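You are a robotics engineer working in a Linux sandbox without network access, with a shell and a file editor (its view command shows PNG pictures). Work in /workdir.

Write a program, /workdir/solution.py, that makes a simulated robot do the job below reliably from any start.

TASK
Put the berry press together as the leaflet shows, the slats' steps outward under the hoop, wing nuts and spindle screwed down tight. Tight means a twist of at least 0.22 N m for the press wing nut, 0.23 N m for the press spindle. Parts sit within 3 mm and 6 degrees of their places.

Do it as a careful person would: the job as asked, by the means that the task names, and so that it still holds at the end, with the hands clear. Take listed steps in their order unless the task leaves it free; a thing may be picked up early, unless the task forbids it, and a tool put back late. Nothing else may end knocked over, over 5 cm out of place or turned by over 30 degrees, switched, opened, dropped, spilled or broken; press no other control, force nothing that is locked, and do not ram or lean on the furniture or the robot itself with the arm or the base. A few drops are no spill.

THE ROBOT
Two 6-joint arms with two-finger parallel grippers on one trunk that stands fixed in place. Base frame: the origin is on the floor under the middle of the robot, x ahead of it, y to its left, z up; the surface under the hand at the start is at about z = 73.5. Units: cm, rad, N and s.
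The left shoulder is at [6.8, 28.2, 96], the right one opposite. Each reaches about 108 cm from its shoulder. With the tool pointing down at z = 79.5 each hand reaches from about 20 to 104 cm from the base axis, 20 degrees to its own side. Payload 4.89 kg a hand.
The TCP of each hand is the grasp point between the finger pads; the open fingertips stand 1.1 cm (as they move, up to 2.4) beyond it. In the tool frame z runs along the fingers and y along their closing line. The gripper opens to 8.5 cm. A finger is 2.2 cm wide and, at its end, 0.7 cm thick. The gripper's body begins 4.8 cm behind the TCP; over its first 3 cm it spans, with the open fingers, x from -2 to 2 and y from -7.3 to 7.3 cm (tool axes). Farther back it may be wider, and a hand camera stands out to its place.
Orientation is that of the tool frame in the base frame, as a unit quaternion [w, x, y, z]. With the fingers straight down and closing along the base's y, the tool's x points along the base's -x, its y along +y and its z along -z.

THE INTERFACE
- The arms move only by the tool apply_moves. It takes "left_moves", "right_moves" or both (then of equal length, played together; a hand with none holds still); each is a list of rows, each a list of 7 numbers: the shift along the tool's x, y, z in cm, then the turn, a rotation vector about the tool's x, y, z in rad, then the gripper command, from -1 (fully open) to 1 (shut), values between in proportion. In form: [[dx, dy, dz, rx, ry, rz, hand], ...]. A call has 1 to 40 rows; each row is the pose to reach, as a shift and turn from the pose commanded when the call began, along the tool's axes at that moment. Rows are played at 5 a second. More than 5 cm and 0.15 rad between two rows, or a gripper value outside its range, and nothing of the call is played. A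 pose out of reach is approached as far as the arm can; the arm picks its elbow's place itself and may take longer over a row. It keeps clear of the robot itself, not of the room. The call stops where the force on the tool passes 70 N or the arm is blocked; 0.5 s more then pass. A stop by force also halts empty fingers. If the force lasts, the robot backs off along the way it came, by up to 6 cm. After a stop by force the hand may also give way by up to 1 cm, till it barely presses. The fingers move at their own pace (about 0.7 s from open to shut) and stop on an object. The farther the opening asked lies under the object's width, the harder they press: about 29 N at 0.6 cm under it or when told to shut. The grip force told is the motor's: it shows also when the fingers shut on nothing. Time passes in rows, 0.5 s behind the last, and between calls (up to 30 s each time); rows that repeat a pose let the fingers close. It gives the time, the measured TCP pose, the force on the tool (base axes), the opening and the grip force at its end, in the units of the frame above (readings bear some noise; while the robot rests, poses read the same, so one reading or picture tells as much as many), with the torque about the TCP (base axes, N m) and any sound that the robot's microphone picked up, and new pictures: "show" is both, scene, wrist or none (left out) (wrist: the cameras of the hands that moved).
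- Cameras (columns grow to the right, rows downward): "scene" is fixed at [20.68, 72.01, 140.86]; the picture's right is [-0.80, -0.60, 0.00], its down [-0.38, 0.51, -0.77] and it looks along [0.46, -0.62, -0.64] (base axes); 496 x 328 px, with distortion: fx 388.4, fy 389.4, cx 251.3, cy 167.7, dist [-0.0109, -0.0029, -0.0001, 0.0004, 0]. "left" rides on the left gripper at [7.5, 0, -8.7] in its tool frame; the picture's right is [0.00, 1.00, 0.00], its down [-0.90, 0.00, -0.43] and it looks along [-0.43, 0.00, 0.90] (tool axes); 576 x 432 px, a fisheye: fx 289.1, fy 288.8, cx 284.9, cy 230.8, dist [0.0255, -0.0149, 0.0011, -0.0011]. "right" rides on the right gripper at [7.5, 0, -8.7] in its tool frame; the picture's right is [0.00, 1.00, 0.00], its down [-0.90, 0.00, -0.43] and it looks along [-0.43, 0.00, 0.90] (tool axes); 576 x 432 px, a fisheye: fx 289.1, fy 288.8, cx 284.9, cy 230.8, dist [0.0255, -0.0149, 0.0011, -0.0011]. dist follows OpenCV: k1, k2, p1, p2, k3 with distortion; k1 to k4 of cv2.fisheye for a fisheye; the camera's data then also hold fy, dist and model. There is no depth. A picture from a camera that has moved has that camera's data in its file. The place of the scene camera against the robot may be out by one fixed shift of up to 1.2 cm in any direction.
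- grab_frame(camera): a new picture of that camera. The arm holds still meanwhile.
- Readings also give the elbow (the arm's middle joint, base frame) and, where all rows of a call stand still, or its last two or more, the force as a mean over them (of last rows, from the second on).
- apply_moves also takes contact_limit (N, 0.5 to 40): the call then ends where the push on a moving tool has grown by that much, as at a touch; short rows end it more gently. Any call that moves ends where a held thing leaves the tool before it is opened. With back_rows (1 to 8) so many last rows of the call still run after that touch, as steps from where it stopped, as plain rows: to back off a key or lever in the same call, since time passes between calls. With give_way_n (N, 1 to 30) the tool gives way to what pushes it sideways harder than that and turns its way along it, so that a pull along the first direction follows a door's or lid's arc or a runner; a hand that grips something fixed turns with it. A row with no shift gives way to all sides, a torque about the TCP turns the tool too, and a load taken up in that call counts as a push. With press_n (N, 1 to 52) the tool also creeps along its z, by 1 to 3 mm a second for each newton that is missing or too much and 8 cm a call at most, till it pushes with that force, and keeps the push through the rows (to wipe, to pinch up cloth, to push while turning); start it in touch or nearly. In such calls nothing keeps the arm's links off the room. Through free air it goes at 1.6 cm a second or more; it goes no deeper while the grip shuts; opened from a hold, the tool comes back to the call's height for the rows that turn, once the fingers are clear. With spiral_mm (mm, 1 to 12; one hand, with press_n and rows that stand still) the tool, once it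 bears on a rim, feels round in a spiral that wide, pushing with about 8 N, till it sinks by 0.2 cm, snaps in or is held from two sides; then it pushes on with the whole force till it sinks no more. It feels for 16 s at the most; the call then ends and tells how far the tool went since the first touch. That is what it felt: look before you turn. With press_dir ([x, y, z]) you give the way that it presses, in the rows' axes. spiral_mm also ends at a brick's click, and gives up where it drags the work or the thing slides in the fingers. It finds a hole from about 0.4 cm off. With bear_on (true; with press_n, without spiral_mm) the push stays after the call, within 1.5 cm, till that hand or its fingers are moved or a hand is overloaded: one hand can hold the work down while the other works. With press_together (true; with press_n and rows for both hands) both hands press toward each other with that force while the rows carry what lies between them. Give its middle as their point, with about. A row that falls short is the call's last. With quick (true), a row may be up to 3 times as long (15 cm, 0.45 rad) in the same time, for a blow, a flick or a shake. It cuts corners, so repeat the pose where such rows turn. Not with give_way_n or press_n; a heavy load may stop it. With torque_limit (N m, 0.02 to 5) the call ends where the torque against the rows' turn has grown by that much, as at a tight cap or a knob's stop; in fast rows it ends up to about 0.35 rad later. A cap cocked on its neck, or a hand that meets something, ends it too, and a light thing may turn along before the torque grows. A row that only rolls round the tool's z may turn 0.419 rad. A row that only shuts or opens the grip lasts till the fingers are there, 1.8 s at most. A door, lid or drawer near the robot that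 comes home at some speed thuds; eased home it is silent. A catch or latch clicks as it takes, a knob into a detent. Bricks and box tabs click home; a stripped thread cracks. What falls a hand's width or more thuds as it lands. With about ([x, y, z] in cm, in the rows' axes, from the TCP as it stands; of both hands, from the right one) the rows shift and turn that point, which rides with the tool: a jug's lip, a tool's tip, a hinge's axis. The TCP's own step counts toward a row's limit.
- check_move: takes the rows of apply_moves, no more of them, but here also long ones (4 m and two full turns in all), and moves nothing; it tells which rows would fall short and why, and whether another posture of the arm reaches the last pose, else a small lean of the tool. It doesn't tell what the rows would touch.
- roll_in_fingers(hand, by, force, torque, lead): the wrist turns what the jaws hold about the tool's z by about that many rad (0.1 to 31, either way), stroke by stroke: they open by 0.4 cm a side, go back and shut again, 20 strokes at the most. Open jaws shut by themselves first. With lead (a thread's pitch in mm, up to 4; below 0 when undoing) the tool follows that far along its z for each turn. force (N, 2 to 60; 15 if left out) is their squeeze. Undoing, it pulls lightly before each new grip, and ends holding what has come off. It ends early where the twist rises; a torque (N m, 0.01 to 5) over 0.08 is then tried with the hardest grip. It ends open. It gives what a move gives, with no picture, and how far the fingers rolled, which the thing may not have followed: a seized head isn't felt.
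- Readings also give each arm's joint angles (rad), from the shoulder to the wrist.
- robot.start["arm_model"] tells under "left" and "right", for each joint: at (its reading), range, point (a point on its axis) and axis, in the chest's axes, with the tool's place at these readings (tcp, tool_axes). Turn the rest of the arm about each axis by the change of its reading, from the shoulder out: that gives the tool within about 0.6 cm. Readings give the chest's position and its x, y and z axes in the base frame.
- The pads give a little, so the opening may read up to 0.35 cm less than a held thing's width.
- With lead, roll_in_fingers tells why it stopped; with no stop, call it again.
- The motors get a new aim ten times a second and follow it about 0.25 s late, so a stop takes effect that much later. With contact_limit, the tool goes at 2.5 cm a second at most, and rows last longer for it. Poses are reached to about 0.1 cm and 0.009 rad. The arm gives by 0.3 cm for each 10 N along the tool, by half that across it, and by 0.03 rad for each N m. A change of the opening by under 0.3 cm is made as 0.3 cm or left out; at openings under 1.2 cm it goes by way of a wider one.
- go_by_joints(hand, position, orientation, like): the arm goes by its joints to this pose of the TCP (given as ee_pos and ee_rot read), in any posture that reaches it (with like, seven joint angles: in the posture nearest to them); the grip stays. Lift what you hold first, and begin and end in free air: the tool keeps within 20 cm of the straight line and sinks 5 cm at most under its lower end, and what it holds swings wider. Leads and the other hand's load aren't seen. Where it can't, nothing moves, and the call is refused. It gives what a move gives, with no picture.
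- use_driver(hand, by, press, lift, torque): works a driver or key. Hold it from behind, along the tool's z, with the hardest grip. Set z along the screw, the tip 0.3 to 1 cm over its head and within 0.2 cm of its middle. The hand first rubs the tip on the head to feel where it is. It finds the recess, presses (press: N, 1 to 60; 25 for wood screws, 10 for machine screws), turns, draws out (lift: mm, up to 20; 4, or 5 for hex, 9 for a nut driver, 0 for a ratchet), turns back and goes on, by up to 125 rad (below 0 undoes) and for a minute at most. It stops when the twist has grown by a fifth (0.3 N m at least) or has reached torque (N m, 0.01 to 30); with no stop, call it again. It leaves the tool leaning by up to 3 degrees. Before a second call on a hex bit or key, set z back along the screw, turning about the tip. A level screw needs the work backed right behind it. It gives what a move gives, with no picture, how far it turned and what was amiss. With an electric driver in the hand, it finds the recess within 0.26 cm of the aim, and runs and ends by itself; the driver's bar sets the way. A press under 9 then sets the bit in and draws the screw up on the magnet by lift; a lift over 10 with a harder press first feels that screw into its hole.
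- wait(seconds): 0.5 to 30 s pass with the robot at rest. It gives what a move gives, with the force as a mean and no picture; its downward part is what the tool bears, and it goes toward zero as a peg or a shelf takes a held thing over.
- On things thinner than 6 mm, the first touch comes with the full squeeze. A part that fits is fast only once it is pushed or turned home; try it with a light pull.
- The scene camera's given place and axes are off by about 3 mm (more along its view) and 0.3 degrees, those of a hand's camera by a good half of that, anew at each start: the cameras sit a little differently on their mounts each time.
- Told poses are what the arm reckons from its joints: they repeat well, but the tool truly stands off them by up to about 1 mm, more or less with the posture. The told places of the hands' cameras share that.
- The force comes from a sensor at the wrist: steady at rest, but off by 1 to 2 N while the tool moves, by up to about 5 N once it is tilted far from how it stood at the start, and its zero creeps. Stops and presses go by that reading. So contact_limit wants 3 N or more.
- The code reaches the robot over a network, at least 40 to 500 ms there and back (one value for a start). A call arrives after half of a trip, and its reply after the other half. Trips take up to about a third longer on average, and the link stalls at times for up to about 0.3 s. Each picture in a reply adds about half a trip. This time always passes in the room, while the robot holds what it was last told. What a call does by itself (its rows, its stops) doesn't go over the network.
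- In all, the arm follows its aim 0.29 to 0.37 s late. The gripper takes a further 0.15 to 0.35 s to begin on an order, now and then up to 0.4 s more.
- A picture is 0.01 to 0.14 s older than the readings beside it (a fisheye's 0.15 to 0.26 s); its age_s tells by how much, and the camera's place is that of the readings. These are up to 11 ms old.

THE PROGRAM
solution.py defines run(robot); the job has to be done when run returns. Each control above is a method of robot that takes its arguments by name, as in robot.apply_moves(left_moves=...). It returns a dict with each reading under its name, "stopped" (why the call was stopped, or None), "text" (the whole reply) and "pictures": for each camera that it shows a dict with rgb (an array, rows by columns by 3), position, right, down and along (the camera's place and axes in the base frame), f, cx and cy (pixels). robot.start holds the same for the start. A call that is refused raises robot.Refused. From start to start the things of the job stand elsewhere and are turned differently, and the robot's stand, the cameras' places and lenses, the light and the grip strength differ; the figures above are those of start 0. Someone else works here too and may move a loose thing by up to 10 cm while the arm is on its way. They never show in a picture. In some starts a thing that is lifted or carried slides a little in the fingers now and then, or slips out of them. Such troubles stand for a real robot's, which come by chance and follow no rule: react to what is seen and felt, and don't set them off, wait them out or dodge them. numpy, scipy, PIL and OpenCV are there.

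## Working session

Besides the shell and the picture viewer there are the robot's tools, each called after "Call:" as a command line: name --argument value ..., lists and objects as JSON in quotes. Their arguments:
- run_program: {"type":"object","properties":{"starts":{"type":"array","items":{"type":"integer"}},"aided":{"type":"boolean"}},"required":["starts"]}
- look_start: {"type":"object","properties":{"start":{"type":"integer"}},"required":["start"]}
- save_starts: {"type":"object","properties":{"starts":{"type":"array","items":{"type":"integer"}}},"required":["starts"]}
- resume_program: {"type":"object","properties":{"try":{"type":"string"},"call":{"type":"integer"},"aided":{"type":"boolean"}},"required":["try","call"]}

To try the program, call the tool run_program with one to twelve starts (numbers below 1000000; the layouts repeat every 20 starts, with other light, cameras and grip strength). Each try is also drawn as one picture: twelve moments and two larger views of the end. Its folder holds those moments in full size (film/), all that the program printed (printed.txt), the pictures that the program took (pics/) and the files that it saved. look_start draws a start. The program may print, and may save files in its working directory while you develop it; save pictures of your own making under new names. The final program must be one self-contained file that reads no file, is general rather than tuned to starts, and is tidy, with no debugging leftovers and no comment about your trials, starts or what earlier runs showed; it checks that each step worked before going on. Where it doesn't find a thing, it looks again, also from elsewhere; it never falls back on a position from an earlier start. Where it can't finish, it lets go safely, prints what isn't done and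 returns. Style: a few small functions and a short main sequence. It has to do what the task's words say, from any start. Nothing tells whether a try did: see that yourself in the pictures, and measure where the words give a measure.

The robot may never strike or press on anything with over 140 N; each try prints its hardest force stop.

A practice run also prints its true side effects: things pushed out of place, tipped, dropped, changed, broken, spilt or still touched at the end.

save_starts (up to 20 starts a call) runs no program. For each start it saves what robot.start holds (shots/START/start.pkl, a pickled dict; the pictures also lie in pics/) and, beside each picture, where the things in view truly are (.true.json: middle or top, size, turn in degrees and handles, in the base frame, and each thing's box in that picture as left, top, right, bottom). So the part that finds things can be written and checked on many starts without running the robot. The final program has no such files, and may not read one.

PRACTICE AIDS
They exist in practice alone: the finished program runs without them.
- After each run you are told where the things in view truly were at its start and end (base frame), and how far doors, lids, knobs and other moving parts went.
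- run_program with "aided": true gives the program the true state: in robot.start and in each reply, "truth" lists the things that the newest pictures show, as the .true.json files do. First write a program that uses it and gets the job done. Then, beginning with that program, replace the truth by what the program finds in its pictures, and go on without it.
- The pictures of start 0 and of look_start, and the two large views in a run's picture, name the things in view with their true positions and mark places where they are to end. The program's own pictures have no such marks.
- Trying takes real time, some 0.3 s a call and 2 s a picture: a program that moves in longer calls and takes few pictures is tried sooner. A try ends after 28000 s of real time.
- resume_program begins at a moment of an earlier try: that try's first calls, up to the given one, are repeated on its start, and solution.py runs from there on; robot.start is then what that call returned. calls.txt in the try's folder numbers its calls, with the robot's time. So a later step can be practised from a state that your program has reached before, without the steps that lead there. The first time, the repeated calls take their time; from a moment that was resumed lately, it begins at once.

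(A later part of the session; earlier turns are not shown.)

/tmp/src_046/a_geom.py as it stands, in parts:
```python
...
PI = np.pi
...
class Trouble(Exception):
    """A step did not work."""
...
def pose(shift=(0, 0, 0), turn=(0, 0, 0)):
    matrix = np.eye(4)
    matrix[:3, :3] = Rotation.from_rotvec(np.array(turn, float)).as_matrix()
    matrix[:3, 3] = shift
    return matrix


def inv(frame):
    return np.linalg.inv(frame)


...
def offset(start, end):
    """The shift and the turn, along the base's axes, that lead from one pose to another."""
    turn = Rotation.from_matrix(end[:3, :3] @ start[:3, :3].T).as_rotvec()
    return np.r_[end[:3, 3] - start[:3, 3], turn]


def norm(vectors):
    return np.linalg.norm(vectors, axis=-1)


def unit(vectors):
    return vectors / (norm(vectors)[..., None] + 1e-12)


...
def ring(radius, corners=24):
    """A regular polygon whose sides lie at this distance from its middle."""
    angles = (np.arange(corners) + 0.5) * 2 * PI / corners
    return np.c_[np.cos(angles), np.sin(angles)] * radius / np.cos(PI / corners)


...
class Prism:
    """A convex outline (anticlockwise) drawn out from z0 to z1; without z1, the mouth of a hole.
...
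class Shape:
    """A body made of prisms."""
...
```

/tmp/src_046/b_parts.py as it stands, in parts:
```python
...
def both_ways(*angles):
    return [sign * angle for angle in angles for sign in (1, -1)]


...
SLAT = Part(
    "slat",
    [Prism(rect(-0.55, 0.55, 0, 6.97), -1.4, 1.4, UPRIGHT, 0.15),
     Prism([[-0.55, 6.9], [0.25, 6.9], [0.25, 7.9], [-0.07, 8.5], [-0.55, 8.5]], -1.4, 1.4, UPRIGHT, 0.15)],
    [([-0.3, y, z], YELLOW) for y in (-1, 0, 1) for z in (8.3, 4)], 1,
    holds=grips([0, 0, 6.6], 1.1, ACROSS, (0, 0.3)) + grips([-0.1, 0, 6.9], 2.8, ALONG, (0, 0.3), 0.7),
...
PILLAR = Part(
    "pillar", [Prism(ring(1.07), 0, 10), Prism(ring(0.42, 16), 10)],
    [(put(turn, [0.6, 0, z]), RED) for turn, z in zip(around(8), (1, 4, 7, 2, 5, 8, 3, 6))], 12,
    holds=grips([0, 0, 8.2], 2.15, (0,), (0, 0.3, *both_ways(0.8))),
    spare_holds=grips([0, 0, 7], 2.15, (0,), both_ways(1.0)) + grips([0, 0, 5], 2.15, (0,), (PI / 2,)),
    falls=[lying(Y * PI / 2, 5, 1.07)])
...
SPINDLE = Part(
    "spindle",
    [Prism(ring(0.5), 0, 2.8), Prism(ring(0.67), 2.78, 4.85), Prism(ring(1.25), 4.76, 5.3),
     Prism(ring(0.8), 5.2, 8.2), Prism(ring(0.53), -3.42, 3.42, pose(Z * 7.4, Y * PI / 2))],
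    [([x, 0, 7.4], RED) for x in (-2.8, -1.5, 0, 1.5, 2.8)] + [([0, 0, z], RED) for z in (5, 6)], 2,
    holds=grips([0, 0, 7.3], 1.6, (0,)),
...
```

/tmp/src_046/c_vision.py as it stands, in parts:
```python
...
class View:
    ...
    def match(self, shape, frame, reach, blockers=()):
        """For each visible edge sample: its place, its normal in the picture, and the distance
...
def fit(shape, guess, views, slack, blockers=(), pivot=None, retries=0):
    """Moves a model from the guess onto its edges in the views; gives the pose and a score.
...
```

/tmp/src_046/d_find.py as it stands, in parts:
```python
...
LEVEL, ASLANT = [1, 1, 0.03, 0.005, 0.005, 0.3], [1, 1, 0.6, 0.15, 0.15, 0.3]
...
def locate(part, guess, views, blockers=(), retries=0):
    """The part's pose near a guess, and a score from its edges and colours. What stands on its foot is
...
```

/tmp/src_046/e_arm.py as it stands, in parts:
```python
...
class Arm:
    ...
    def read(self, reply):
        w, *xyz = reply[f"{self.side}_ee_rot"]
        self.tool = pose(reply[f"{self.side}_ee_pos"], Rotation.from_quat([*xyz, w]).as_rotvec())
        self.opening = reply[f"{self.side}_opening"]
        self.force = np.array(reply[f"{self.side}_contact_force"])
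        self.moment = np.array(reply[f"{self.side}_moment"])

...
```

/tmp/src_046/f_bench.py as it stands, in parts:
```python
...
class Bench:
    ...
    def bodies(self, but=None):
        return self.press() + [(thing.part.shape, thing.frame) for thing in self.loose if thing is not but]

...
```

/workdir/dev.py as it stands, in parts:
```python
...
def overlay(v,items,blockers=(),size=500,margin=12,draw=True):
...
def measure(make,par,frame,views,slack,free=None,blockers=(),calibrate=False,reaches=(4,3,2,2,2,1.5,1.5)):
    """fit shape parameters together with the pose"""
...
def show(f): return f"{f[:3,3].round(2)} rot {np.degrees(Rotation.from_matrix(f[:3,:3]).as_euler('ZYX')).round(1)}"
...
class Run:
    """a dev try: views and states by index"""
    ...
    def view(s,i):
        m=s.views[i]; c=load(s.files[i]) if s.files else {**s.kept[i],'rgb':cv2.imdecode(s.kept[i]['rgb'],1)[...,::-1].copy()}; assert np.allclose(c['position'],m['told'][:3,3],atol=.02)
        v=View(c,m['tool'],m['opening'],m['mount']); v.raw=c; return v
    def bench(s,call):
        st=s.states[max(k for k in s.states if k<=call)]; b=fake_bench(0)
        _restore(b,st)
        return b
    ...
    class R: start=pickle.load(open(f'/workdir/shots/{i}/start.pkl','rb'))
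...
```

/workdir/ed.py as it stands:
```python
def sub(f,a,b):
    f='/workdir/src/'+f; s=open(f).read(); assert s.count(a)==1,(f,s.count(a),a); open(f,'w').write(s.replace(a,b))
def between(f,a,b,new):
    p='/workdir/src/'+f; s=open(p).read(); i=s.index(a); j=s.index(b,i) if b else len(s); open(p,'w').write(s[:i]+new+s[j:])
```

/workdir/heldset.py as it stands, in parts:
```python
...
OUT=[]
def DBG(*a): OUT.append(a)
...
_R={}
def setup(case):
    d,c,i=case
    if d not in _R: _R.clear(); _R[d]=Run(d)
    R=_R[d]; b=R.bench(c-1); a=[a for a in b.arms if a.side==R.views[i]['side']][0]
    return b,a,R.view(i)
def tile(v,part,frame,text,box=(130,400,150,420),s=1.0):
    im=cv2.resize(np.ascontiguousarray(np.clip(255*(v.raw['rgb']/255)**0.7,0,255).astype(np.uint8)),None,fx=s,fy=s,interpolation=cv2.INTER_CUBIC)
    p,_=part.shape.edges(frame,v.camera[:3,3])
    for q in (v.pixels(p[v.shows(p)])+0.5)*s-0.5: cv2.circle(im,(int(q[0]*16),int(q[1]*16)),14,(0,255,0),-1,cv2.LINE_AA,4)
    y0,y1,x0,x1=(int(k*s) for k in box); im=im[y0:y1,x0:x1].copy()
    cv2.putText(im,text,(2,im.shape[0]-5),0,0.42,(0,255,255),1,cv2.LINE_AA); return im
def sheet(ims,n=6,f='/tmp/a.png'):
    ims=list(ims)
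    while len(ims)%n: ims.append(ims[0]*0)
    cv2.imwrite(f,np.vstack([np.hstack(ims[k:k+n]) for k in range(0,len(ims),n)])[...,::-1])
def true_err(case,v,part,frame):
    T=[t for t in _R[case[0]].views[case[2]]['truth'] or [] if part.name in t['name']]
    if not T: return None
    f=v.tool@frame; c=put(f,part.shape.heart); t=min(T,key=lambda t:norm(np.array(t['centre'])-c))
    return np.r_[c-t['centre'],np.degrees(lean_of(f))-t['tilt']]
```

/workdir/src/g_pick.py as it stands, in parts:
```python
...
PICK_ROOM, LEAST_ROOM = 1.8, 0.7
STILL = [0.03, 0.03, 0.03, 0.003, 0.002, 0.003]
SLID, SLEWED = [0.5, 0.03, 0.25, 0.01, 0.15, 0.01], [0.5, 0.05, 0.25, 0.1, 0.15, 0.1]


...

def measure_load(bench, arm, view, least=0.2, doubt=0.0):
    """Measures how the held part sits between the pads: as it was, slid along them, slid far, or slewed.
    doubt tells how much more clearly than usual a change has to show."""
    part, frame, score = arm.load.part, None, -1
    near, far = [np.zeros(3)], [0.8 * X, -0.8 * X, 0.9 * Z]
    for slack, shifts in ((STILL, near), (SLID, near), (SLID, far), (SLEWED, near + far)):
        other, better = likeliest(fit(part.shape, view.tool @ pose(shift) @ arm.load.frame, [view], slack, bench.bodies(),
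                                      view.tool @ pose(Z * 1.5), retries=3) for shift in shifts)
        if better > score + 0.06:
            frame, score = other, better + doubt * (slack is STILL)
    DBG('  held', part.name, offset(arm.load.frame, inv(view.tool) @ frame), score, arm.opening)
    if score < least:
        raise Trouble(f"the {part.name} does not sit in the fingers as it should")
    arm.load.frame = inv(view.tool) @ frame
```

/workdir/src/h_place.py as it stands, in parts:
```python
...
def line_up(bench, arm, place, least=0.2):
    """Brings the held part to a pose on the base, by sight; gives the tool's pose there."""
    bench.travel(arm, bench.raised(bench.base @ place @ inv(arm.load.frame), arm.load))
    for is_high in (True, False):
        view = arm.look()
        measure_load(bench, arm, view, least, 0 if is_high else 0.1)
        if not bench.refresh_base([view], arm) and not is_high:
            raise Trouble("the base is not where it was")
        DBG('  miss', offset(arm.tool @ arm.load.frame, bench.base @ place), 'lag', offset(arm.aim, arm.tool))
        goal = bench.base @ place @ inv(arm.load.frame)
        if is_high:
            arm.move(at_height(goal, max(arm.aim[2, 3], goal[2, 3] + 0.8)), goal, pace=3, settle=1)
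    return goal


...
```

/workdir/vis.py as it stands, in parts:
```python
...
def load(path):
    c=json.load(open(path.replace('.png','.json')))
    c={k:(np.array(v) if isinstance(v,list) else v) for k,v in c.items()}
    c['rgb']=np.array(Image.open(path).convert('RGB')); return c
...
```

```bash
cd /workdir && cat dev.py heldset.py build.py resume.py; cat src/debug.py; ls
```

```text
import glob,os,sys,json,pickle,time
from vis import load,mont,plane,grid
for f in sorted(glob.glob('/workdir/src/[a-z]_*.py')): exec(compile(open(f).read(),f,'exec'))
np.set_printoptions(precision=3,suppress=True,linewidth=200)
CAM={'left':[7.45,0.025,-8.79],'right':[7.53,-0.16,-8.655]}
def mkview(path,opening=8.5,mount=None):
    c=load(path); side='left' if 'left' in os.path.basename(path) else 'right'
    v=View(c,np.eye(4),opening,np.zeros(6) if mount is None else mount)
    M=pose(CAM[side]); M[:3,:3]=np.array([[0,1,0],[-0.9029,0,-0.4299],[-0.4299,0,0.9029]]).T
    v.tool=v.told@inv(M); v.raw=c; return v
def overlay(v,items,blockers=(),size=500,margin=12,draw=True):
    pts=[]
    for sh,fr in items:
        p,_=sh.edges(fr,v.camera[:3,3]); pts.append(v.pixels(p[v.shows(p,blockers)]))
    px=np.vstack(pts)
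    if not len(px): return np.zeros((size,size,3),np.uint8)
    c=(px.min(0)+px.max(0))/2; s=size/((px.max(0)-px.min(0)).max()+2*margin)
    im=cv2.warpAffine(np.clip(v.rgb,0,255).astype(np.uint8),np.array([[-s,0,size/2+s*c[0]],[0,-s,size/2+s*c[1]]]),(size,size),flags=cv2.INTER_CUBIC)
    if draw:
        for q in (c-px)*s+size/2: cv2.circle(im,(int(q[0]*16),int(q[1]*16)),14,(0,255,60),-1,cv2.LINE_AA,4)
    return im
def measure(make,par,frame,views,slack,free=None,blockers=(),calibrate=False,reaches=(4,3,2,2,2,1.5,1.5)):
    """fit shape parameters together with the pose"""
    par=dict(par); free=free or list(par); guess=frame
    for reach in reaches:
        sh=make(**par); A=[];B=[];W=[]
        dS=[]
        for k in free:
            for e in (1e-4,-1e-4):
                s2=make(**{**par,k:par[k]+e}).samples
                if len(s2)==len(sh.samples): dS.append((s2[:,0]-sh.samples[:,0])/e); break
        from scipy.spatial import cKDTree
        tree=cKDTree(sh.samples[:,0])
        for v in views:
            rows,m,w=edge_equations(v,sh,frame,pose(frame[:3,3]),reach,blockers)
            idx=tree.query(put(inv(frame),v.match(sh,frame,reach,blockers)[0]))[1]
            A.append(np.c_[rows,np.stack([np.sum(rows[:,:3]*(d[idx]@frame[:3,:3].T),1) for d in dS],1)]);B.append(m);W.append(w)
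        A=np.vstack(A);B=np.concatenate(B);W=np.concatenate(W)
        K=np.diag(np.r_[slack,np.array([.3]*3+[.006]*3)*(1 if calibrate else 1e-4),[0.3]*len(free)]**-2.)
        gone=np.r_[offset(guess,frame),views[0].mount*calibrate,np.zeros(len(free))];x=np.zeros(len(K))
        for sc in (reach,reach/2,reach/3,reach/4):
            Wt=A.T*W/(1+((B-A@x)/sc)**2)**2; x=np.linalg.solve(Wt@A+K,Wt@B-K@gone)
        frame=moved(frame,x[:3],x[3:6]); views[0].mount+=x[6:12]*calibrate
        for k,d in zip(free,x[12:]): par[k]+=d
    print({k:round(float(v),3) for k,v in par.items()},show(frame),'mount',views[0].mount)
    return par,frame
def show(f): return f"{f[:3,3].round(2)} rot {np.degrees(Rotation.from_matrix(f[:3,:3]).as_euler('ZYX')).round(1)}"
def DBG(*a): print(*[show(x) if isinstance(x,np.ndarray) and x.shape==(4,4) else x for x in a])
class Run:
    """a dev try: views and states by index"""
    def __init__(s,d):
        s.d=d; D=pickle.load(open(glob.glob(d+'/**/dbg.pkl',recursive=True)[0],'rb')); s.views,s.states=D['views'],D['states']
        s.files=[f for f in sorted(glob.glob(d+'/pics/*.png'),key=lambda f:int(os.path.basename(f).split('_')[0])) if 'scene' not in f][-len(s.views):]
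        s.kept=None if s.files else pickle.load(open('/workdir/keep/'+os.path.basename(d)+'.pkl','rb'))[-len(s.views):]
    def view(s,i):
        m=s.views[i]; c=load(s.files[i]) if s.files else {**s.kept[i],'rgb':cv2.imdecode(s.kept[i]['rgb'],1)[...,::-1].copy()}; assert np.allclose(c['position'],m['told'][:3,3],atol=.02)
        v=View(c,m['tool'],m['opening'],m['mount']); v.raw=c; return v
    def bench(s,call):
        st=s.states[max(k for k in s.states if k<=call)]; b=fake_bench(0)
        _restore(b,st)
        return b
def fake_bench(i):
    class R: start=pickle.load(open(f'/workdir/shots/{i}/start.pkl','rb'))
    return Bench(R)
_d=open('/workdir/src/debug.py').read(); exec(_d[_d.index('def _restore'):_d.index('class _Spy')])
exec(open('dev.py').read())
import re
from multiprocessing import Pool
cv2.setNumThreads(1)
OUT=[]
def DBG(*a): OUT.append(a)
def cases(name,runs=('039','040','046'),first=True):
    out=[]
    for d in sorted(sum([glob.glob(f'runs/{r}_*') for r in runs],[])):
        if not os.path.exists('keep/'+d[5:]+'.pkl'): continue
        L=[l for l in open(d+'/log.txt').read().splitlines() if 'TEXT' not in l]
        for k,l in enumerate(L):
            m=re.match(r'c(\d+) v(\d+) held '+name,l)
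            if m and (not first or 'gripped' in L[k-1]): out.append((d,int(m[1]),int(m[2])))
    return out
_R={}
def setup(case):
    d,c,i=case
    if d not in _R: _R.clear(); _R[d]=Run(d)
    R=_R[d]; b=R.bench(c-1); a=[a for a in b.arms if a.side==R.views[i]['side']][0]
    return b,a,R.view(i)
def tile(v,part,frame,text,box=(130,400,150,420),s=1.0):
    im=cv2.resize(np.ascontiguousarray(np.clip(255*(v.raw['rgb']/255)**0.7,0,255).astype(np.uint8)),None,fx=s,fy=s,interpolation=cv2.INTER_CUBIC)
    p,_=part.shape.edges(frame,v.camera[:3,3])
    for q in (v.pixels(p[v.shows(p)])+0.5)*s-0.5: cv2.circle(im,(int(q[0]*16),int(q[1]*16)),14,(0,255,0),-1,cv2.LINE_AA,4)
    y0,y1,x0,x1=(int(k*s) for k in box); im=im[y0:y1,x0:x1].copy()
    cv2.putText(im,text,(2,im.shape[0]-5),0,0.42,(0,255,255),1,cv2.LINE_AA); return im
def sheet(ims,n=6,f='/tmp/a.png'):
    ims=list(ims)
    while len(ims)%n: ims.append(ims[0]*0)
    cv2.imwrite(f,np.vstack([np.hstack(ims[k:k+n]) for k in range(0,len(ims),n)])[...,::-1])
def true_err(case,v,part,frame):
    T=[t for t in _R[case[0]].views[case[2]]['truth'] or [] if part.name in t['name']]
    if not T: return None
    f=v.tool@frame; c=put(f,part.shape.heart); t=min(T,key=lambda t:norm(np.array(t['centre'])-c))
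    return np.r_[c-t['centre'],np.degrees(lean_of(f))-t['tilt']]
import sys,glob
mode=sys.argv[1]
s=''.join(open(f).read() for f in sorted(glob.glob('/workdir/src/[a-z]_*.py')))
if mode=='final':
    s=''.join(l for l in s.splitlines(True) if not l.strip().startswith('DBG(')).rstrip()+'\n'
else:
    s+=open('/workdir/src/debug.py').read()
    for f in sys.argv[2:]: s+=open(f).read()
compile(s,'solution.py','exec')
open('/workdir/solution.py','w').write(s); print(len(s.splitlines()),'lines')
"""python3 resume.py TRY CALL body.py : builds a dev solution that restores the bench state and runs body (def main(bench))"""
import sys,pickle,subprocess
d,call,body=sys.argv[1],int(sys.argv[2]),sys.argv[3]
S=pickle.load(open(f'/workdir/runs/{d}/dbg.pkl','rb'))['states']
st=S[max(k for k in S if k<=call)]
open('/tmp/_x.py','w').write(f"\n_ST={st!r}\n"+open(body).read()+f"\ndef _main(robot):\n    _N['calls']={call}\n    bench=Bench(robot); _restore(bench,_ST); main(bench)\n")
subprocess.run(['python3','/workdir/build.py','dev','/tmp/_x.py'])

import pickle, time, traceback
np.set_printoptions(precision=2, suppress=True, linewidth=220)
_LOG, _VIEWS, _STATES, _N = [], [], {}, {'calls': 0, 't': 0, 'truth': None, 'bench': None}
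def _fmt(x):
    if isinstance(x, np.ndarray) and x.shape == (4, 4):
        return f"{x[:3,3].round(2)}r{np.degrees(Rotation.from_matrix(x[:3,:3]).as_euler('ZYX')).round(1)}"
    if isinstance(x, np.ndarray) and x.shape == (6,): return f"{x[:3].round(2)}d{np.degrees(x[3:]).round(1)}"
    if isinstance(x, (float, np.floating)): return f"{x:.2f}"
    return str(x)
def DBG(*a):
    line = f"c{_N['calls']} v{len(_VIEWS)-1} " + ' '.join(' '.join(map(_fmt, a)).split()).replace('[ ', '[').replace(' ]', ']')
    open('log.txt', 'a').write(line + '\n')
def _state(b):
    names = {v: k for k, v in globals().items() if isinstance(v, Part)}
    return dict(base=b.base.tolist(), mat=None if b.mat is None else b.mat.tolist(), fitted={k: f.tolist() for k, f in b.fitted.items()},
                stands=[('SLAT' if s is STANDS[SLAT] else 'LEAFLET' if s is LEAFLET else 'PILLAR', f.tolist()) for s, f in b.stands], loose=[(names[t.part], t.frame.tolist()) for t in b.loose],
                arms=[dict(mount=a.mount.tolist(), width=a.width, aim=a.aim.tolist(), load=a.load and (names[a.load.part], a.load.frame.tolist())) for a in b.arms])
def _restore(b, s):
    b.base = np.array(s['base']); b.mat = np.array(s.get('mat') or s['base'])
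    b.fitted = {k: np.array(f) for k, f in (s['fitted'].items() if isinstance(s['fitted'], dict) else enumerate(f for _, f in s['fitted']))}
    b.stands = [(STANDS.get(globals()[n], LEAFLET), np.array(f)) for n, f in s.get('stands', [])]
    b.loose = [Thing(globals()[n], np.array(f)) for n, f in s['loose']]
    for a, d in zip(b.arms, s['arms']):
        a.mount[:] = d['mount']; a.width = d['width']; a.aim = np.array(d['aim'])
        a.load = d['load'] and Thing(globals()[d['load'][0]], np.array(d['load'][1]))
class _Spy:
    def __init__(s, robot): s._r = robot; s.start = robot.start; s.Refused = robot.Refused
    def __getattr__(s, name):
        def call(**kw):
            b = _N['bench']
            if b is not None and getattr(b, 'base', None) is not None: _STATES[_N['calls']] = _state(b)
            r = getattr(s._r, name)(**kw)
            _N['calls'] += 1
            if r.get('truth'): _N['truth'] = r['truth']
            if name != 'grab_frame':
                extra = [l for l in r['text'].splitlines() if not l.startswith(('t:', 'left_', 'right_', 'chest', 'left joints', 'right joints')) and 'changed by as much as was asked' not in l]
                if extra: DBG('TEXT', extra)
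                side = 'left' if 'left_moves' in kw or kw.get('hand') == 'left' else 'right'
                open('calls_log.txt', 'a').write(f"c{_N['calls']} t{r.get('t')} {name} {side} n{len(kw.get(side+'_moves', []))} { {k: v for k, v in kw.items() if 'moves' not in k} } p{r.get(side+'_ee_pos')} q{r.get(side+'_joint angles', [0])[-1]} f{r.get(side+'_contact_force')} m{r.get(side+'_moment')} o{r.get(side+'_opening')} g{r.get(side+'_finger_force')} {(r.get('stopped') or '')[:70]}\n")
            return r
        return call
_look = Arm.look
def _look2(self):
    v = _look(self)
    _VIEWS.append(dict(side=self.side, told=v.told, tool=v.tool, opening=self.opening, mount=self.mount, call=_N['calls'], truth=_N['truth']))
    return v
Arm.look = _look2
_init = Bench.__init__
def _init2(self, robot): _N['bench'] = self; _init(self, robot)
Bench.__init__ = _init2
_main = run
def run(robot):
    t = time.time(); c = time.process_time()
    try: _main(_Spy(robot))
    except Exception: DBG('CRASH', traceback.format_exc()); raise
    finally:
        DBG('END real', time.time() - t, 'cpu', time.process_time() - c)
        if _N['bench'] is not None and getattr(_N['bench'], 'base', None) is not None: _STATES[_N['calls']] = _state(_N['bench'])
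        pickle.dump(dict(views=_VIEWS, states=_STATES), open('dbg.pkl', 'wb'))
build.py
cl.sh
dev.py
ed.py
fin.py
h_hoop.py
h_spindle.py
h_tight.py
held.py
heldset.py
hp.sh
keep
keep.py
lg.sh
pics
resume.py
runs
shots
solution.py
src
start0
sum.py
trk.py
truths.py
vis.py
```

```bash
cd /workdir && ls runs | tail -40 | tr '\n' ' '; echo; ls keep | tr '\n' ' '; echo; grep -h "spindle" runs/046_start24/log.txt | grep -v TEXT | cut -c1-200; python3 - <<'E'
import json,glob
for f in glob.glob('shots/*/pics/*.true.json')[:80]:
    T=json.load(open(f))
    T=T if isinstance(T,list) else T.get('things',T)
    for t in T:
        if 'spindle' in t['name']: print(f,t); raise SystemExit
E
```

```text
039_start19 039_start21 039_start5 039_start8 040_start10 040_start11 040_start12 040_start15 040_start16 040_start17 040_start20 040_start22 040_start23 040_start26 040_start3 040_start7 041_start10 041_start12 041_start20 041_start21 041_start22 041_start26 041_start3 041_start7 042_start3 043_start3 044_start16 045_start16 046_start24 046_start25 046_start27 046_start28 046_start29 046_start30 046_start31 046_start32 046_start33 046_start34 046_start35 046_start36 
039_start10.pkl 039_start15.pkl 039_start19.pkl 039_start5.pkl 040_start10.pkl 040_start11.pkl 040_start12.pkl 040_start15.pkl 040_start16.pkl 040_start17.pkl 040_start20.pkl 040_start22.pkl 040_start23.pkl 040_start26.pkl 040_start3.pkl 040_start7.pkl 041_start10.pkl 041_start12.pkl 041_start20.pkl 041_start21.pkl 041_start22.pkl 041_start26.pkl 041_start3.pkl 041_start7.pkl 046_start24.pkl 046_start25.pkl 046_start27.pkl 046_start28.pkl 046_start29.pkl 046_start30.pkl 046_start31.pkl 046_start32.pkl 046_start33.pkl 046_start34.pkl 046_start35.pkl 046_start36.pkl F.pkl H.pkl 
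c40 v18 survey spindle [0.57, 0.23]
c40 v18 survey spindle's cup [0.75, 0.33, 0.0]
c362 v110 survey spindle [0.57, 0.27]
c362 v110 survey spindle's cup [0.72, 0.32, 0.0]
c396 v122 survey spindle [0.57, 0.31]
c396 v122 survey spindle's cup [0.74, 0.58, 0.31]
c567 v134 PLAN spindle 16.45 False right [0. -1.56 5.82]r[-90. 51.6 180.] 2.50
c573 v137 sight spindle right [52.6 -55.32 74.28]r[-74.1 12.1 -86.4] [-0.01 -0.08 -0.01]d[0.5 0.3 -0.1] 0.52
c578 v138 held spindle [0.19 -0.01 0.09]d[0.1 -0.1 -0.] 0.53 2.61
c578 v138 set down spindle 2.44 [62.57 -8.56 86.79]r[-89.9 0. 0.]
c580 v139 held spindle [0.09 0. -0.17]d[0. 1.8 -0.] 0.64 2.61
c582 v140 held spindle [0. -0. 0.]d[0. 0. -0.] 0.68 2.61
c587 v140 PLAN spindle -0.05 True left [0. 0. 8.84]r[0. 0. 180.] 1.60
c594 v142 sight spindle left [62.61 -8.38 87.05]r[87. -0.4 0.1] [0.04 0.18 0.26]d[0.4 0.1 -2.8] 0.56
c648 v143 placed 15 spindle [0. 0.01 0.04] 0.03 0.55 1.00
```

```bash
cd /workdir && cat > /tmp/t.py <<'E'
exec(open('heldset.py').read())
# sight views of the lying spindle: measure the shape
def make(tipr=0.5,tip0=0.0,thr=0.67,th0=2.78,cr=1.25,c0=4.76,c1=5.3,hr=0.8,h1=8.2,br=0.53,bl=3.42,bz=7.4):
    return Shape(Prism(ring(tipr), tip0, th0+0.02), Prism(ring(thr), th0, c0+0.09), Prism(ring(cr), c0, c1),
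     Prism(ring(hr), c1-0.1, h1), Prism(ring(br), -bl, bl, pose(Z * bz, Y * PI / 2)))
import inspect
P={k:v.default for k,v in inspect.signature(make).parameters.items()}
ims=[]
for s in (24,25,27,30,33,34):
    d=f'runs/046_start{s}'; R=Run(d)
    l=[l for l in open(d+'/log.txt') if 'sight spindle' in l][0]
    m=re.match(r'c(\d+) v(\d+)',l); c,i=int(m[1]),int(m[2])
    b=R.bench(c+1); t=[t for t in b.loose if t.part is SPINDLE][0]
    V=[R.view(k) for k in (i-2,i-1,i)]
    p,f=measure(make,P,t.frame,V,[.3,.3,.3,.1,.1,.1],free=[k for k in P if k!='c0'],blockers=b.bodies(t))
    ims+=[overlay(V[2],[(SPINDLE.shape,t.frame)],size=400,draw=False),overlay(V[2],[(make(**p),f)],size=400)]
sheet(ims,4)
E
python3 - < /tmp/t.py
```

```text
{'tipr': 0.316, 'tip0': 0.067, 'thr': 0.388, 'th0': 2.818, 'cr': 1.252, 'c0': 4.76, 'c1': 5.25, 'hr': 0.75, 'h1': 8.246, 'br': 0.612, 'bl': 3.415, 'bz': 7.47} [ 52.53 -55.39  74.73] rot [-74.3  12.1 -88. ] mount [ 0.143  0.015 -0.06  -0.001  0.003  0.002]
{'tipr': 0.447, 'tip0': 0.025, 'thr': 0.642, 'th0': 2.789, 'cr': 1.255, 'c0': 4.76, 'c1': 5.231, 'hr': 0.78, 'h1': 8.141, 'br': 0.449, 'bl': 3.271, 'bz': 7.156} [ 67.73 -33.73  77.92] rot [ 162.1   -7.  -115.4] mount [ 0.157  0.004 -0.092  0.001  0.    -0.   ]
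{'tipr': 0.199, 'tip0': 0.068, 'thr': 0.488, 'th0': 2.833, 'cr': 1.229, 'c0': 4.76, 'c1': 5.243, 'hr': 0.756, 'h1': 8.223, 'br': 0.636, 'bl': 3.292, 'bz': 7.482} [ 58.7  -44.68  76.56] rot [-63.7   5.5 -99. ] mount [ 0.031 -0.074 -0.268  0.001  0.004  0.003]
{'tipr': 0.418, 'tip0': 0.113, 'thr': 0.652, 'th0': 2.889, 'cr': 1.257, 'c0': 4.76, 'c1': 5.215, 'hr': 0.795, 'h1': 8.207, 'br': 0.426, 'bl': 3.458, 'bz': 7.277} [ 76.12 -42.7   74.32] rot [125.5  -7.7  82.9] mount [ 0.212  0.046 -0.126 -0.001  0.003  0.001]
{'tipr': 0.452, 'tip0': 0.097, 'thr': 0.657, 'th0': 2.88, 'cr': 1.241, 'c0': 4.76, 'c1': 5.231, 'hr': 0.785, 'h1': 8.309, 'br': 0.531, 'bl': 3.448, 'bz': 7.418} [ 67.54 -57.84  75.22] rot [ -0.7   2.4 -89.9] mount [ 0.222  0.155 -0.093 -0.002  0.     0.   ]
{'tipr': 0.374, 'tip0': 0.073, 'thr': 0.676, 'th0': 2.799, 'cr': 1.255, 'c0': 4.76, 'c1': 5.223, 'hr': 0.774, 'h1': 8.255, 'br': 0.614, 'bl': 3.465, 'bz': 7.485} [ 56.21 -23.85  76.45] rot [12.9 -9.8 98.9] mount [ 0.024 -0.078  0.241  0.001  0.002  0.   ]
```

View /tmp/a.png

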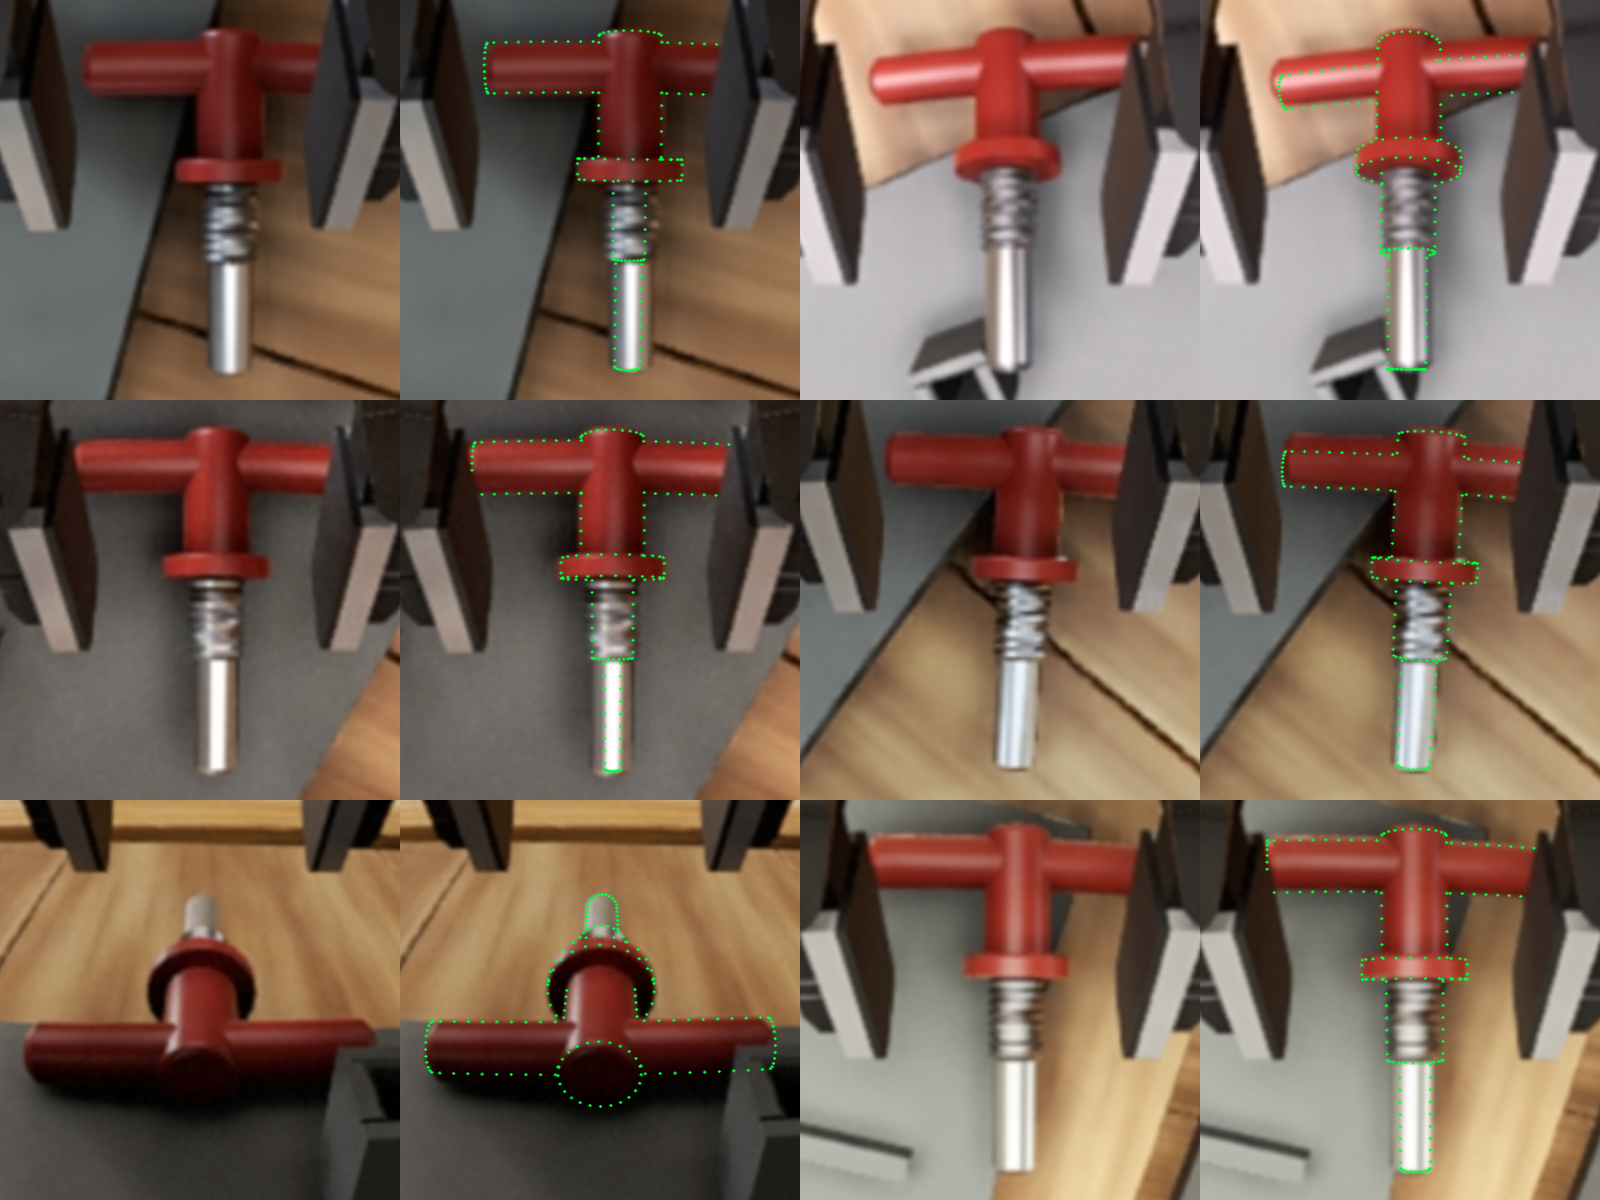

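```bash
cd /workdir && cat > /tmp/t.py <<'E'
exec(open('heldset.py').read())
def make(tipr=0.5,tip0=0.0,thr=0.67,th0=2.8,cr=1.25,c0=4.76,c1=5.24,hr=0.78,h1=8.24,br=0.61,bl=3.42,bz=7.48):
    return Shape(Prism(ring(tipr), tip0, th0+0.02), Prism(ring(thr), th0, c0+0.09), Prism(ring(cr), c0, c1),
     Prism(ring(hr), c1-0.1, h1), Prism(ring(br), -bl, bl, pose(Z * bz, Y * PI / 2)))
import inspect
P={k:v.default for k,v in inspect.signature(make).parameters.items()}
ims=[]
for s in (24,25,27,28,29,30,32,33,34,35,36):
    d=f'runs/046_start{s}'; R=Run(d)
    l=[l for l in open(d+'/log.txt') if 'sight spindle' in l][0]
    m=re.match(r'c(\d+) v(\d+)',l); c,i=int(m[1]),int(m[2])
    b=R.bench(c+1); t=[t for t in b.loose if t.part is SPINDLE][0]
    V=[R.view(k) for k in (i-2,i-1,i)]
    f0,s0=fit(SPINDLE.shape,t.frame,V,ASLANT,b.bodies(t),retries=3)
    f1,s1=fit(make(),t.frame,V,ASLANT,b.bodies(t),retries=3)
    print(s,round(s0,2),round(s1,2),offset(f0,f1),end=' ')
    import io,contextlib
    with contextlib.redirect_stdout(io.StringIO()):
        p,f=measure(make,P,f1,V,[.3,.3,.3,.1,.1,.1],free=['c1','hr','h1','br','bl','bz','tip0','th0'],blockers=b.bodies(t),reaches=(2,2,1.5,1.5))
    print({k:round(float(p[k]),2) for k in ['c1','hr','h1','br','bl','bz','tip0','th0']})
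E
python3 - < /tmp/t.py
```

```text
24 0.54 0.62 [0.008 0.002 0.021 0.061 0.021 0.   ] {'c1': 5.26, 'hr': 0.76, 'h1': 8.24, 'br': 0.63, 'bl': 3.4, 'bz': 7.47, 'tip0': 0.09, 'th0': 2.81}
25 0.59 0.66 [-0.039  0.01   0.037 -0.008  0.025  0.019] {'c1': 5.23, 'hr': 0.79, 'h1': 8.16, 'br': 0.63, 'bl': 3.43, 'bz': 7.46, 'tip0': 0.01, 'th0': 2.76}
27 0.57 0.65 [-0.07   0.129  0.211  0.064  0.061 -0.037] {'c1': 5.24, 'hr': 0.76, 'h1': 8.22, 'br': 0.63, 'bl': 3.46, 'bz': 7.48, 'tip0': 0.01, 'th0': 2.78}
28 0.58 0.61 [-0.     0.016  0.029 -0.053 -0.1   -0.013] {'c1': 5.21, 'hr': 0.63, 'h1': 8.21, 'br': 0.53, 'bl': 3.45, 'bz': 7.48, 'tip0': -0.0, 'th0': 2.8}
29 0.63 0.69 [-0.013  0.029  0.039 -0.008 -0.001 -0.001] {'c1': 5.25, 'hr': 0.77, 'h1': 8.3, 'br': 0.63, 'bl': 3.42, 'bz': 7.53, 'tip0': 0.15, 'th0': 2.91}
30 0.58 0.66 [-0.101  0.028  0.256  0.011  0.064 -0.005] {'c1': 5.22, 'hr': 0.8, 'h1': 8.23, 'br': 0.62, 'bl': 3.44, 'bz': 7.51, 'tip0': 0.14, 'th0': 2.81}
32 0.5 0.58 [-0.007 -0.027  0.117 -0.01   0.009 -0.002] {'c1': 5.21, 'hr': 0.76, 'h1': 8.16, 'br': 0.63, 'bl': 3.26, 'bz': 7.42, 'tip0': 0.08, 'th0': 2.81}
33 0.62 0.64 [-0.002 -0.001  0.04  -0.012  0.     0.   ] {'c1': 5.24, 'hr': 0.78, 'h1': 8.3, 'br': 0.63, 'bl': 3.4, 'bz': 7.55, 'tip0': 0.16, 'th0': 2.9}
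34 0.62 0.68 [ 0.003 -0.006  0.185  0.054 -0.094 -0.014] {'c1': 5.21, 'hr': 0.77, 'h1': 8.21, 'br': 0.6, 'bl': 3.46, 'bz': 7.43, 'tip0': 0.03, 'th0': 2.76}
35 0.59 0.69 [ 0.006  0.    -0.021 -0.003  0.01   0.002] {'c1': 5.21, 'hr': 0.78, 'h1': 8.22, 'br': 0.63, 'bl': 3.33, 'bz': 7.49, 'tip0': 0.08, 'th0': 2.79}
36 0.6 0.69 [-0.009 -0.007  0.373  0.085 -0.016 -0.01 ] {'c1': 5.23, 'hr': 0.77, 'h1': 8.22, 'br': 0.63, 'bl': 3.42, 'bz': 7.51, 'tip0': 0.13, 'th0': 2.78}
```

```bash
cd /workdir && cat > /tmp/e.py <<'E'
exec(open('/workdir/ed.py').read())
sub('b_parts.py','''    [Prism(ring(0.5), 0, 2.8), Prism(ring(0.67), 2.78, 4.85), Prism(ring(1.25), 4.76, 5.3),
     Prism(ring(0.8), 5.2, 8.2), Prism(ring(0.53), -3.42, 3.42, pose(Z * 7.4, Y * PI / 2))],''',
'''    [Prism(ring(0.5), 0.03, 2.82), Prism(ring(0.67), 2.8, 4.85), Prism(ring(1.25), 4.76, 5.23),
     Prism(ring(0.78), 5.15, 8.23), Prism(ring(0.63), -3.42, 3.42, pose(Z * 7.49, Y * PI / 2))],''')
sub('g_pick.py','''STILL = [0.03, 0.03, 0.03, 0.003, 0.002, 0.003]
SLID, SLEWED = [0.5, 0.03, 0.25, 0.01, 0.15, 0.01], [0.5, 0.05, 0.25, 0.1, 0.15, 0.1]
''','''STILL, SLEWED = [0.03, 0.03, 0.03, 0.003, 0.002, 0.003], [0.5, 0.05, 0.25, 0.1, 0.15, 0.1]
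''')
between('g_pick.py','def measure_load',None,'''def measure_load(bench, arm, view, least=0.2):
    """Measures how the held part sits between the pads. The larger a change is, and the less it is
    a slide downward, the more clearly it has to show."""
    part, down = arm.load.part, unit(view.tool[2, :3] * [-1, 0, -1])

    def merit(entry):
        change = offset(pose(Z * 1.5), inv(view.tool) @ entry[0] @ inv(arm.load.frame) @ pose(Z * 1.5))
        drop = change[:3] @ down
        return (entry[1] - 0.2 * norm(change[:3] - drop * down) - max(0.07 * drop, -0.3 * drop)
                - (0.3 if part is SPINDLE else 0.8) * norm(change[3:]))

    shifts = [0 * X, *both_ways(0.8 * X), 0.9 * down] + [1.8 * down] * (part in (SLAT, PILLAR))
    frame, score = max((fit(part.shape, view.tool @ pose(shift) @ arm.load.frame, [view], slack, bench.bodies(),
                            view.tool @ pose(Z * 1.5), retries=3)
                        for slack, shift in [(STILL, 0 * X)] + [(SLEWED, shift) for shift in shifts]), key=merit)
    DBG('  held', part.name, offset(arm.load.frame, inv(view.tool) @ frame), score, arm.opening)
    if score < least:
        raise Trouble(f"the {part.name} does not sit in the fingers as it should")
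    arm.load.frame = inv(view.tool) @ frame


''')
sub('h_place.py','measure_load(bench, arm, view, least, 0 if is_high else 0.1)','measure_load(bench, arm, view, least)')
E
python3 /tmp/e.py; tail -5 src/g_pick.py | cat -A | tail -4
cat > /tmp/t.py <<'E'
exec(open('heldset.py').read())
def job(s):
    d=f'runs/046_start{s}'; R=Run(d); _R[d]=R
    L=[l for l in open(d+'/log.txt') if 'TEXT' not in l]
    out=[];ims=[]
    k0=[k for k,l in enumerate(L) if 'sight spindle' in l][0]
    m=re.match(r'c(\d+) v(\d+)',L[k0]); c,i=int(m[1]),int(m[2])
    b=R.bench(c+1); t=[t for t in b.loose if t.part is SPINDLE][0]
    V=[R.view(k) for k in (i-2,i-1,i)]
    f1,s1=locate(SPINDLE,t.frame,V,b.bodies(t),retries=3)
    corr=inv(t.frame)@f1; load=None
    for l in L[k0+1:]:
        if 'sight' in l or 'TROUBLE' in l: break
        m=re.match(r'c(\d+) v(\d+) held spindle',l)
        if not m: continue
        case=(d,int(m[1]),int(m[2])); b,a,v=setup(case)
        a.load.frame=a.load.frame@corr if load is None else load
        measure_load(b,a,v,0); load=a.load.frame; o=OUT[-1]
        e=true_err(case,v,SPINDLE,load)
        out.append(f"{s} c{case[1]} {o[2][:3].round(2)} {np.degrees(o[2][3:]).round(0)} {o[3]:.2f} | old {l.split('spindle')[1].strip()} | err {None if e is None else e.round(2)}")
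        if len(ims)<3: ims.append(tile(v,SPINDLE,v.tool@load,f'{s} {case[1]} {o[3]:.2f}',box=(100,400,150,420),s=1.0))
    return out,ims
with Pool(2) as p: res=p.map(job,(24,25,27,28,29,30,32,33,34,35,36))
for o,_ in res: print('\n'.join(' '.join(x.split()) for x in o))
sheet(sum([i for _,i in res],[]),6)
E
python3 - < /tmp/t.py
```

```text
        raise Trouble(f"the {part.name} does not sit in the fingers as it should")$
    arm.load.frame = inv(view.tool) @ frame$
$
$
24 c578 [0.03 0.1 0.16] [-1. -0. 1.] 0.62 | old [0.19 -0.01 0.09]d[0.1 -0.1 -0.] 0.53 2.61 | err None
24 c580 [ 0.06 -0. -0.08] [-0. 1. -0.] 0.69 | old [0.09 0. -0.17]d[0. 1.8 -0.] 0.64 2.61 | err None
24 c582 [ 0.05 0. -0.04] [0. 1. 0.] 0.67 | old [0. -0. 0.]d[0. 0. -0.] 0.68 2.61 | err None
25 c709 [-0.07 0.02 0.01] [-0. 1. -0.] 0.58 | old [-0.09 0.1 0.15]d[0.1 -1.9 1.1] 0.54 2.55 | err None
25 c712 [0.02 0.07 0.06] [-0. -1. 1.] 0.57 | old [0. 0. 0.]d[-0. 0. 0.] 0.50 2.55 | err None
25 c714 [-0.1 -0.05 0.12] [-1. -1. -1.] 0.64 | old [0. -0. 0.]d[0. -0. -0.] 0.65 2.55 | err None
27 c501 [-0.14 0.08 0.14] [-1. -0. 0.] 0.69 | old [-0.04 0.1 0.12]d[-1.5 1.6 0.1] 0.60 2.56 | err None
27 c504 [ 0.07 -0.1 -0.08] [ 1. 1. -0.] 0.67 | old [0.09 0. -0.14]d[-0. 0.4 0.1] 0.60 2.56 | err None
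27 c506 [ 0.03 0.05 -0.02] [-1. 0. -0.] 0.72 | old [0. 0.01 0.]d[-0. -0. 0.] 0.68 2.56 | err None
28 c530 [-0.37 0.11 0.17] [-1. -1. 1.] 0.63 | old [-0.27 0.11 0.14]d[-1.2 -0.7 0.7] 0.54 2.56 | err None
28 c532 [-0.01 0. -0.01] [ 0. -0. -0.] 0.54 | old [0.08 -0.13 -0.14]d[0. 2.3 -2.3] 0.57 2.56 | err None
28 c534 [-0. 0. -0.] [-0. -0. 0.] 0.57 | old [-0. -0. -0.]d[0. 0. -0.] 0.60 2.56 | err None
29 c767 [0.03 0.08 0.06] [-1. 0. -1.] 0.64 | old [-0.11 -0.01 0.85]d[-0.1 11.4 0.2] 0.48 2.59 | err None
29 c769 [-0.01 0. 0.04] [-0. -0. -0.] 0.59 | old [0.01 -0. 0.01]d[-0. -0. -0.] 0.48 2.59 | err None
29 c771 [-0.04 -0.05 0.02] [0. 0. 0.] 0.57 | old [-0.01 -0. -0.01]d[-0. 0. 0.] 0.43 2.59 | err None
30 c676 [-0.1 0.05 0.22] [ 0. -1. 1.] 0.68 | old [-0.03 0.02 0.19]d[-0.1 -1.1 0.2] 0.58 2.60 | err None
30 c679 [-0.06 -0.07 0.01] [ 1. 1. -0.] 0.71 | old [-0.04 0.11 -0.05]d[-0.7 1. 1.] 0.61 2.60 | err None
30 c681 [ 0. -0.01 -0.04] [ 0. 0. -0.] 0.68 | old [-0.01 -0. -0.01]d[0. -0. -0.] 0.68 2.60 | err None
32 c611 [-0.16 0.24 0.14] [-3. 1. 1.] 0.64 | old [-0.46 0.37 0.68]d[-2.7 0.6 2.7] 0.53 2.61 | err None
32 c614 [0.01 0.03 0.1 ] [-1. -1. -0.] 0.54 | old [0.08 -0.01 0.04]d[0.1 0.1 -0.1] 0.48 2.61 | err None
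32 c616 [ 0.01 -0.01 0.01] [ 1. -0. 1.] 0.54 | old [0.01 -0. 0.01]d[0. 0. -0.] 0.56 2.61 | err None
32 c632 [-0.02 0.03 -0.05] [-2. -0. -2.] 0.55 | old [-0.01 0. -0.]d[0. -0. -0.] 0.44 2.61 | err None
32 c634 [-0. 0. -0.] [-0. 0. 0.] 0.55 | old [-0.01 0. -0.]d[0. -0. -0.] 0.54 2.61 | err None
33 c532 [-0.1 -0.08 0.12] [ 1. -0. 1.] 0.63 | old [0.06 -0.11 0.05]d[0.9 0.7 1.2] 0.53 2.61 | err None
33 c535 [-0.14 -0. 0.01] [-0. -1. -0.] 0.65 | old [-0.52 -0. -0.25]d[0.1 -6.2 -0.1] 0.53 2.61 | err None
33 c537 [-0.02 -0.02 -0.02] [ 0. -0. 0.] 0.67 | old [0.01 -0. 0.01]d[0. -0. -0.] 0.59 2.61 | err None
34 c540 [0.03 0.05 0.11] [-0. 1. 0.] 0.66 | old [0.1 0.03 0.01]d[-0.1 0.9 0.2] 0.54 2.55 | err None
34 c542 [ 0. -0.01 0. ] [ 0. -0. -0.] 0.67 | old [0. 0. 0.]d[-0. 0. 0.] 0.63 2.55 | err None
34 c544 [-0.03 -0.01 0.03] [ 0. -1. 0.] 0.68 | old [0. 0. 0.]d[-0. -0. 0.] 0.71 2.55 | err None
35 c574 [-0.19 0.01 0.19] [-0. -0. 0.] 0.65 | old [-0. -0. 0.]d[0. 0. -0.] 0.53 2.56 | err None
36 c519 [ 0.01 -0.09 0.07] [-1. -0. -1.] 0.68 | old [-0.41 -0.01 0.72]d[0.7 0.1 0.6] 0.60 2.60 | err None
36 c522 [-0.05 0.12 0.08] [ 1. -0. 2.] 0.67 | old [0.45 0.03 -0.57]d[-0.1 3.3 0.1] 0.59 2.60 | err None
36 c524 [-0.02 -0. -0.01] [ 0. -0. -0.] 0.65 | old [-0.02 0.01 -0.01]d[-0. -0. 0.] 0.66 2.60 | err None
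```

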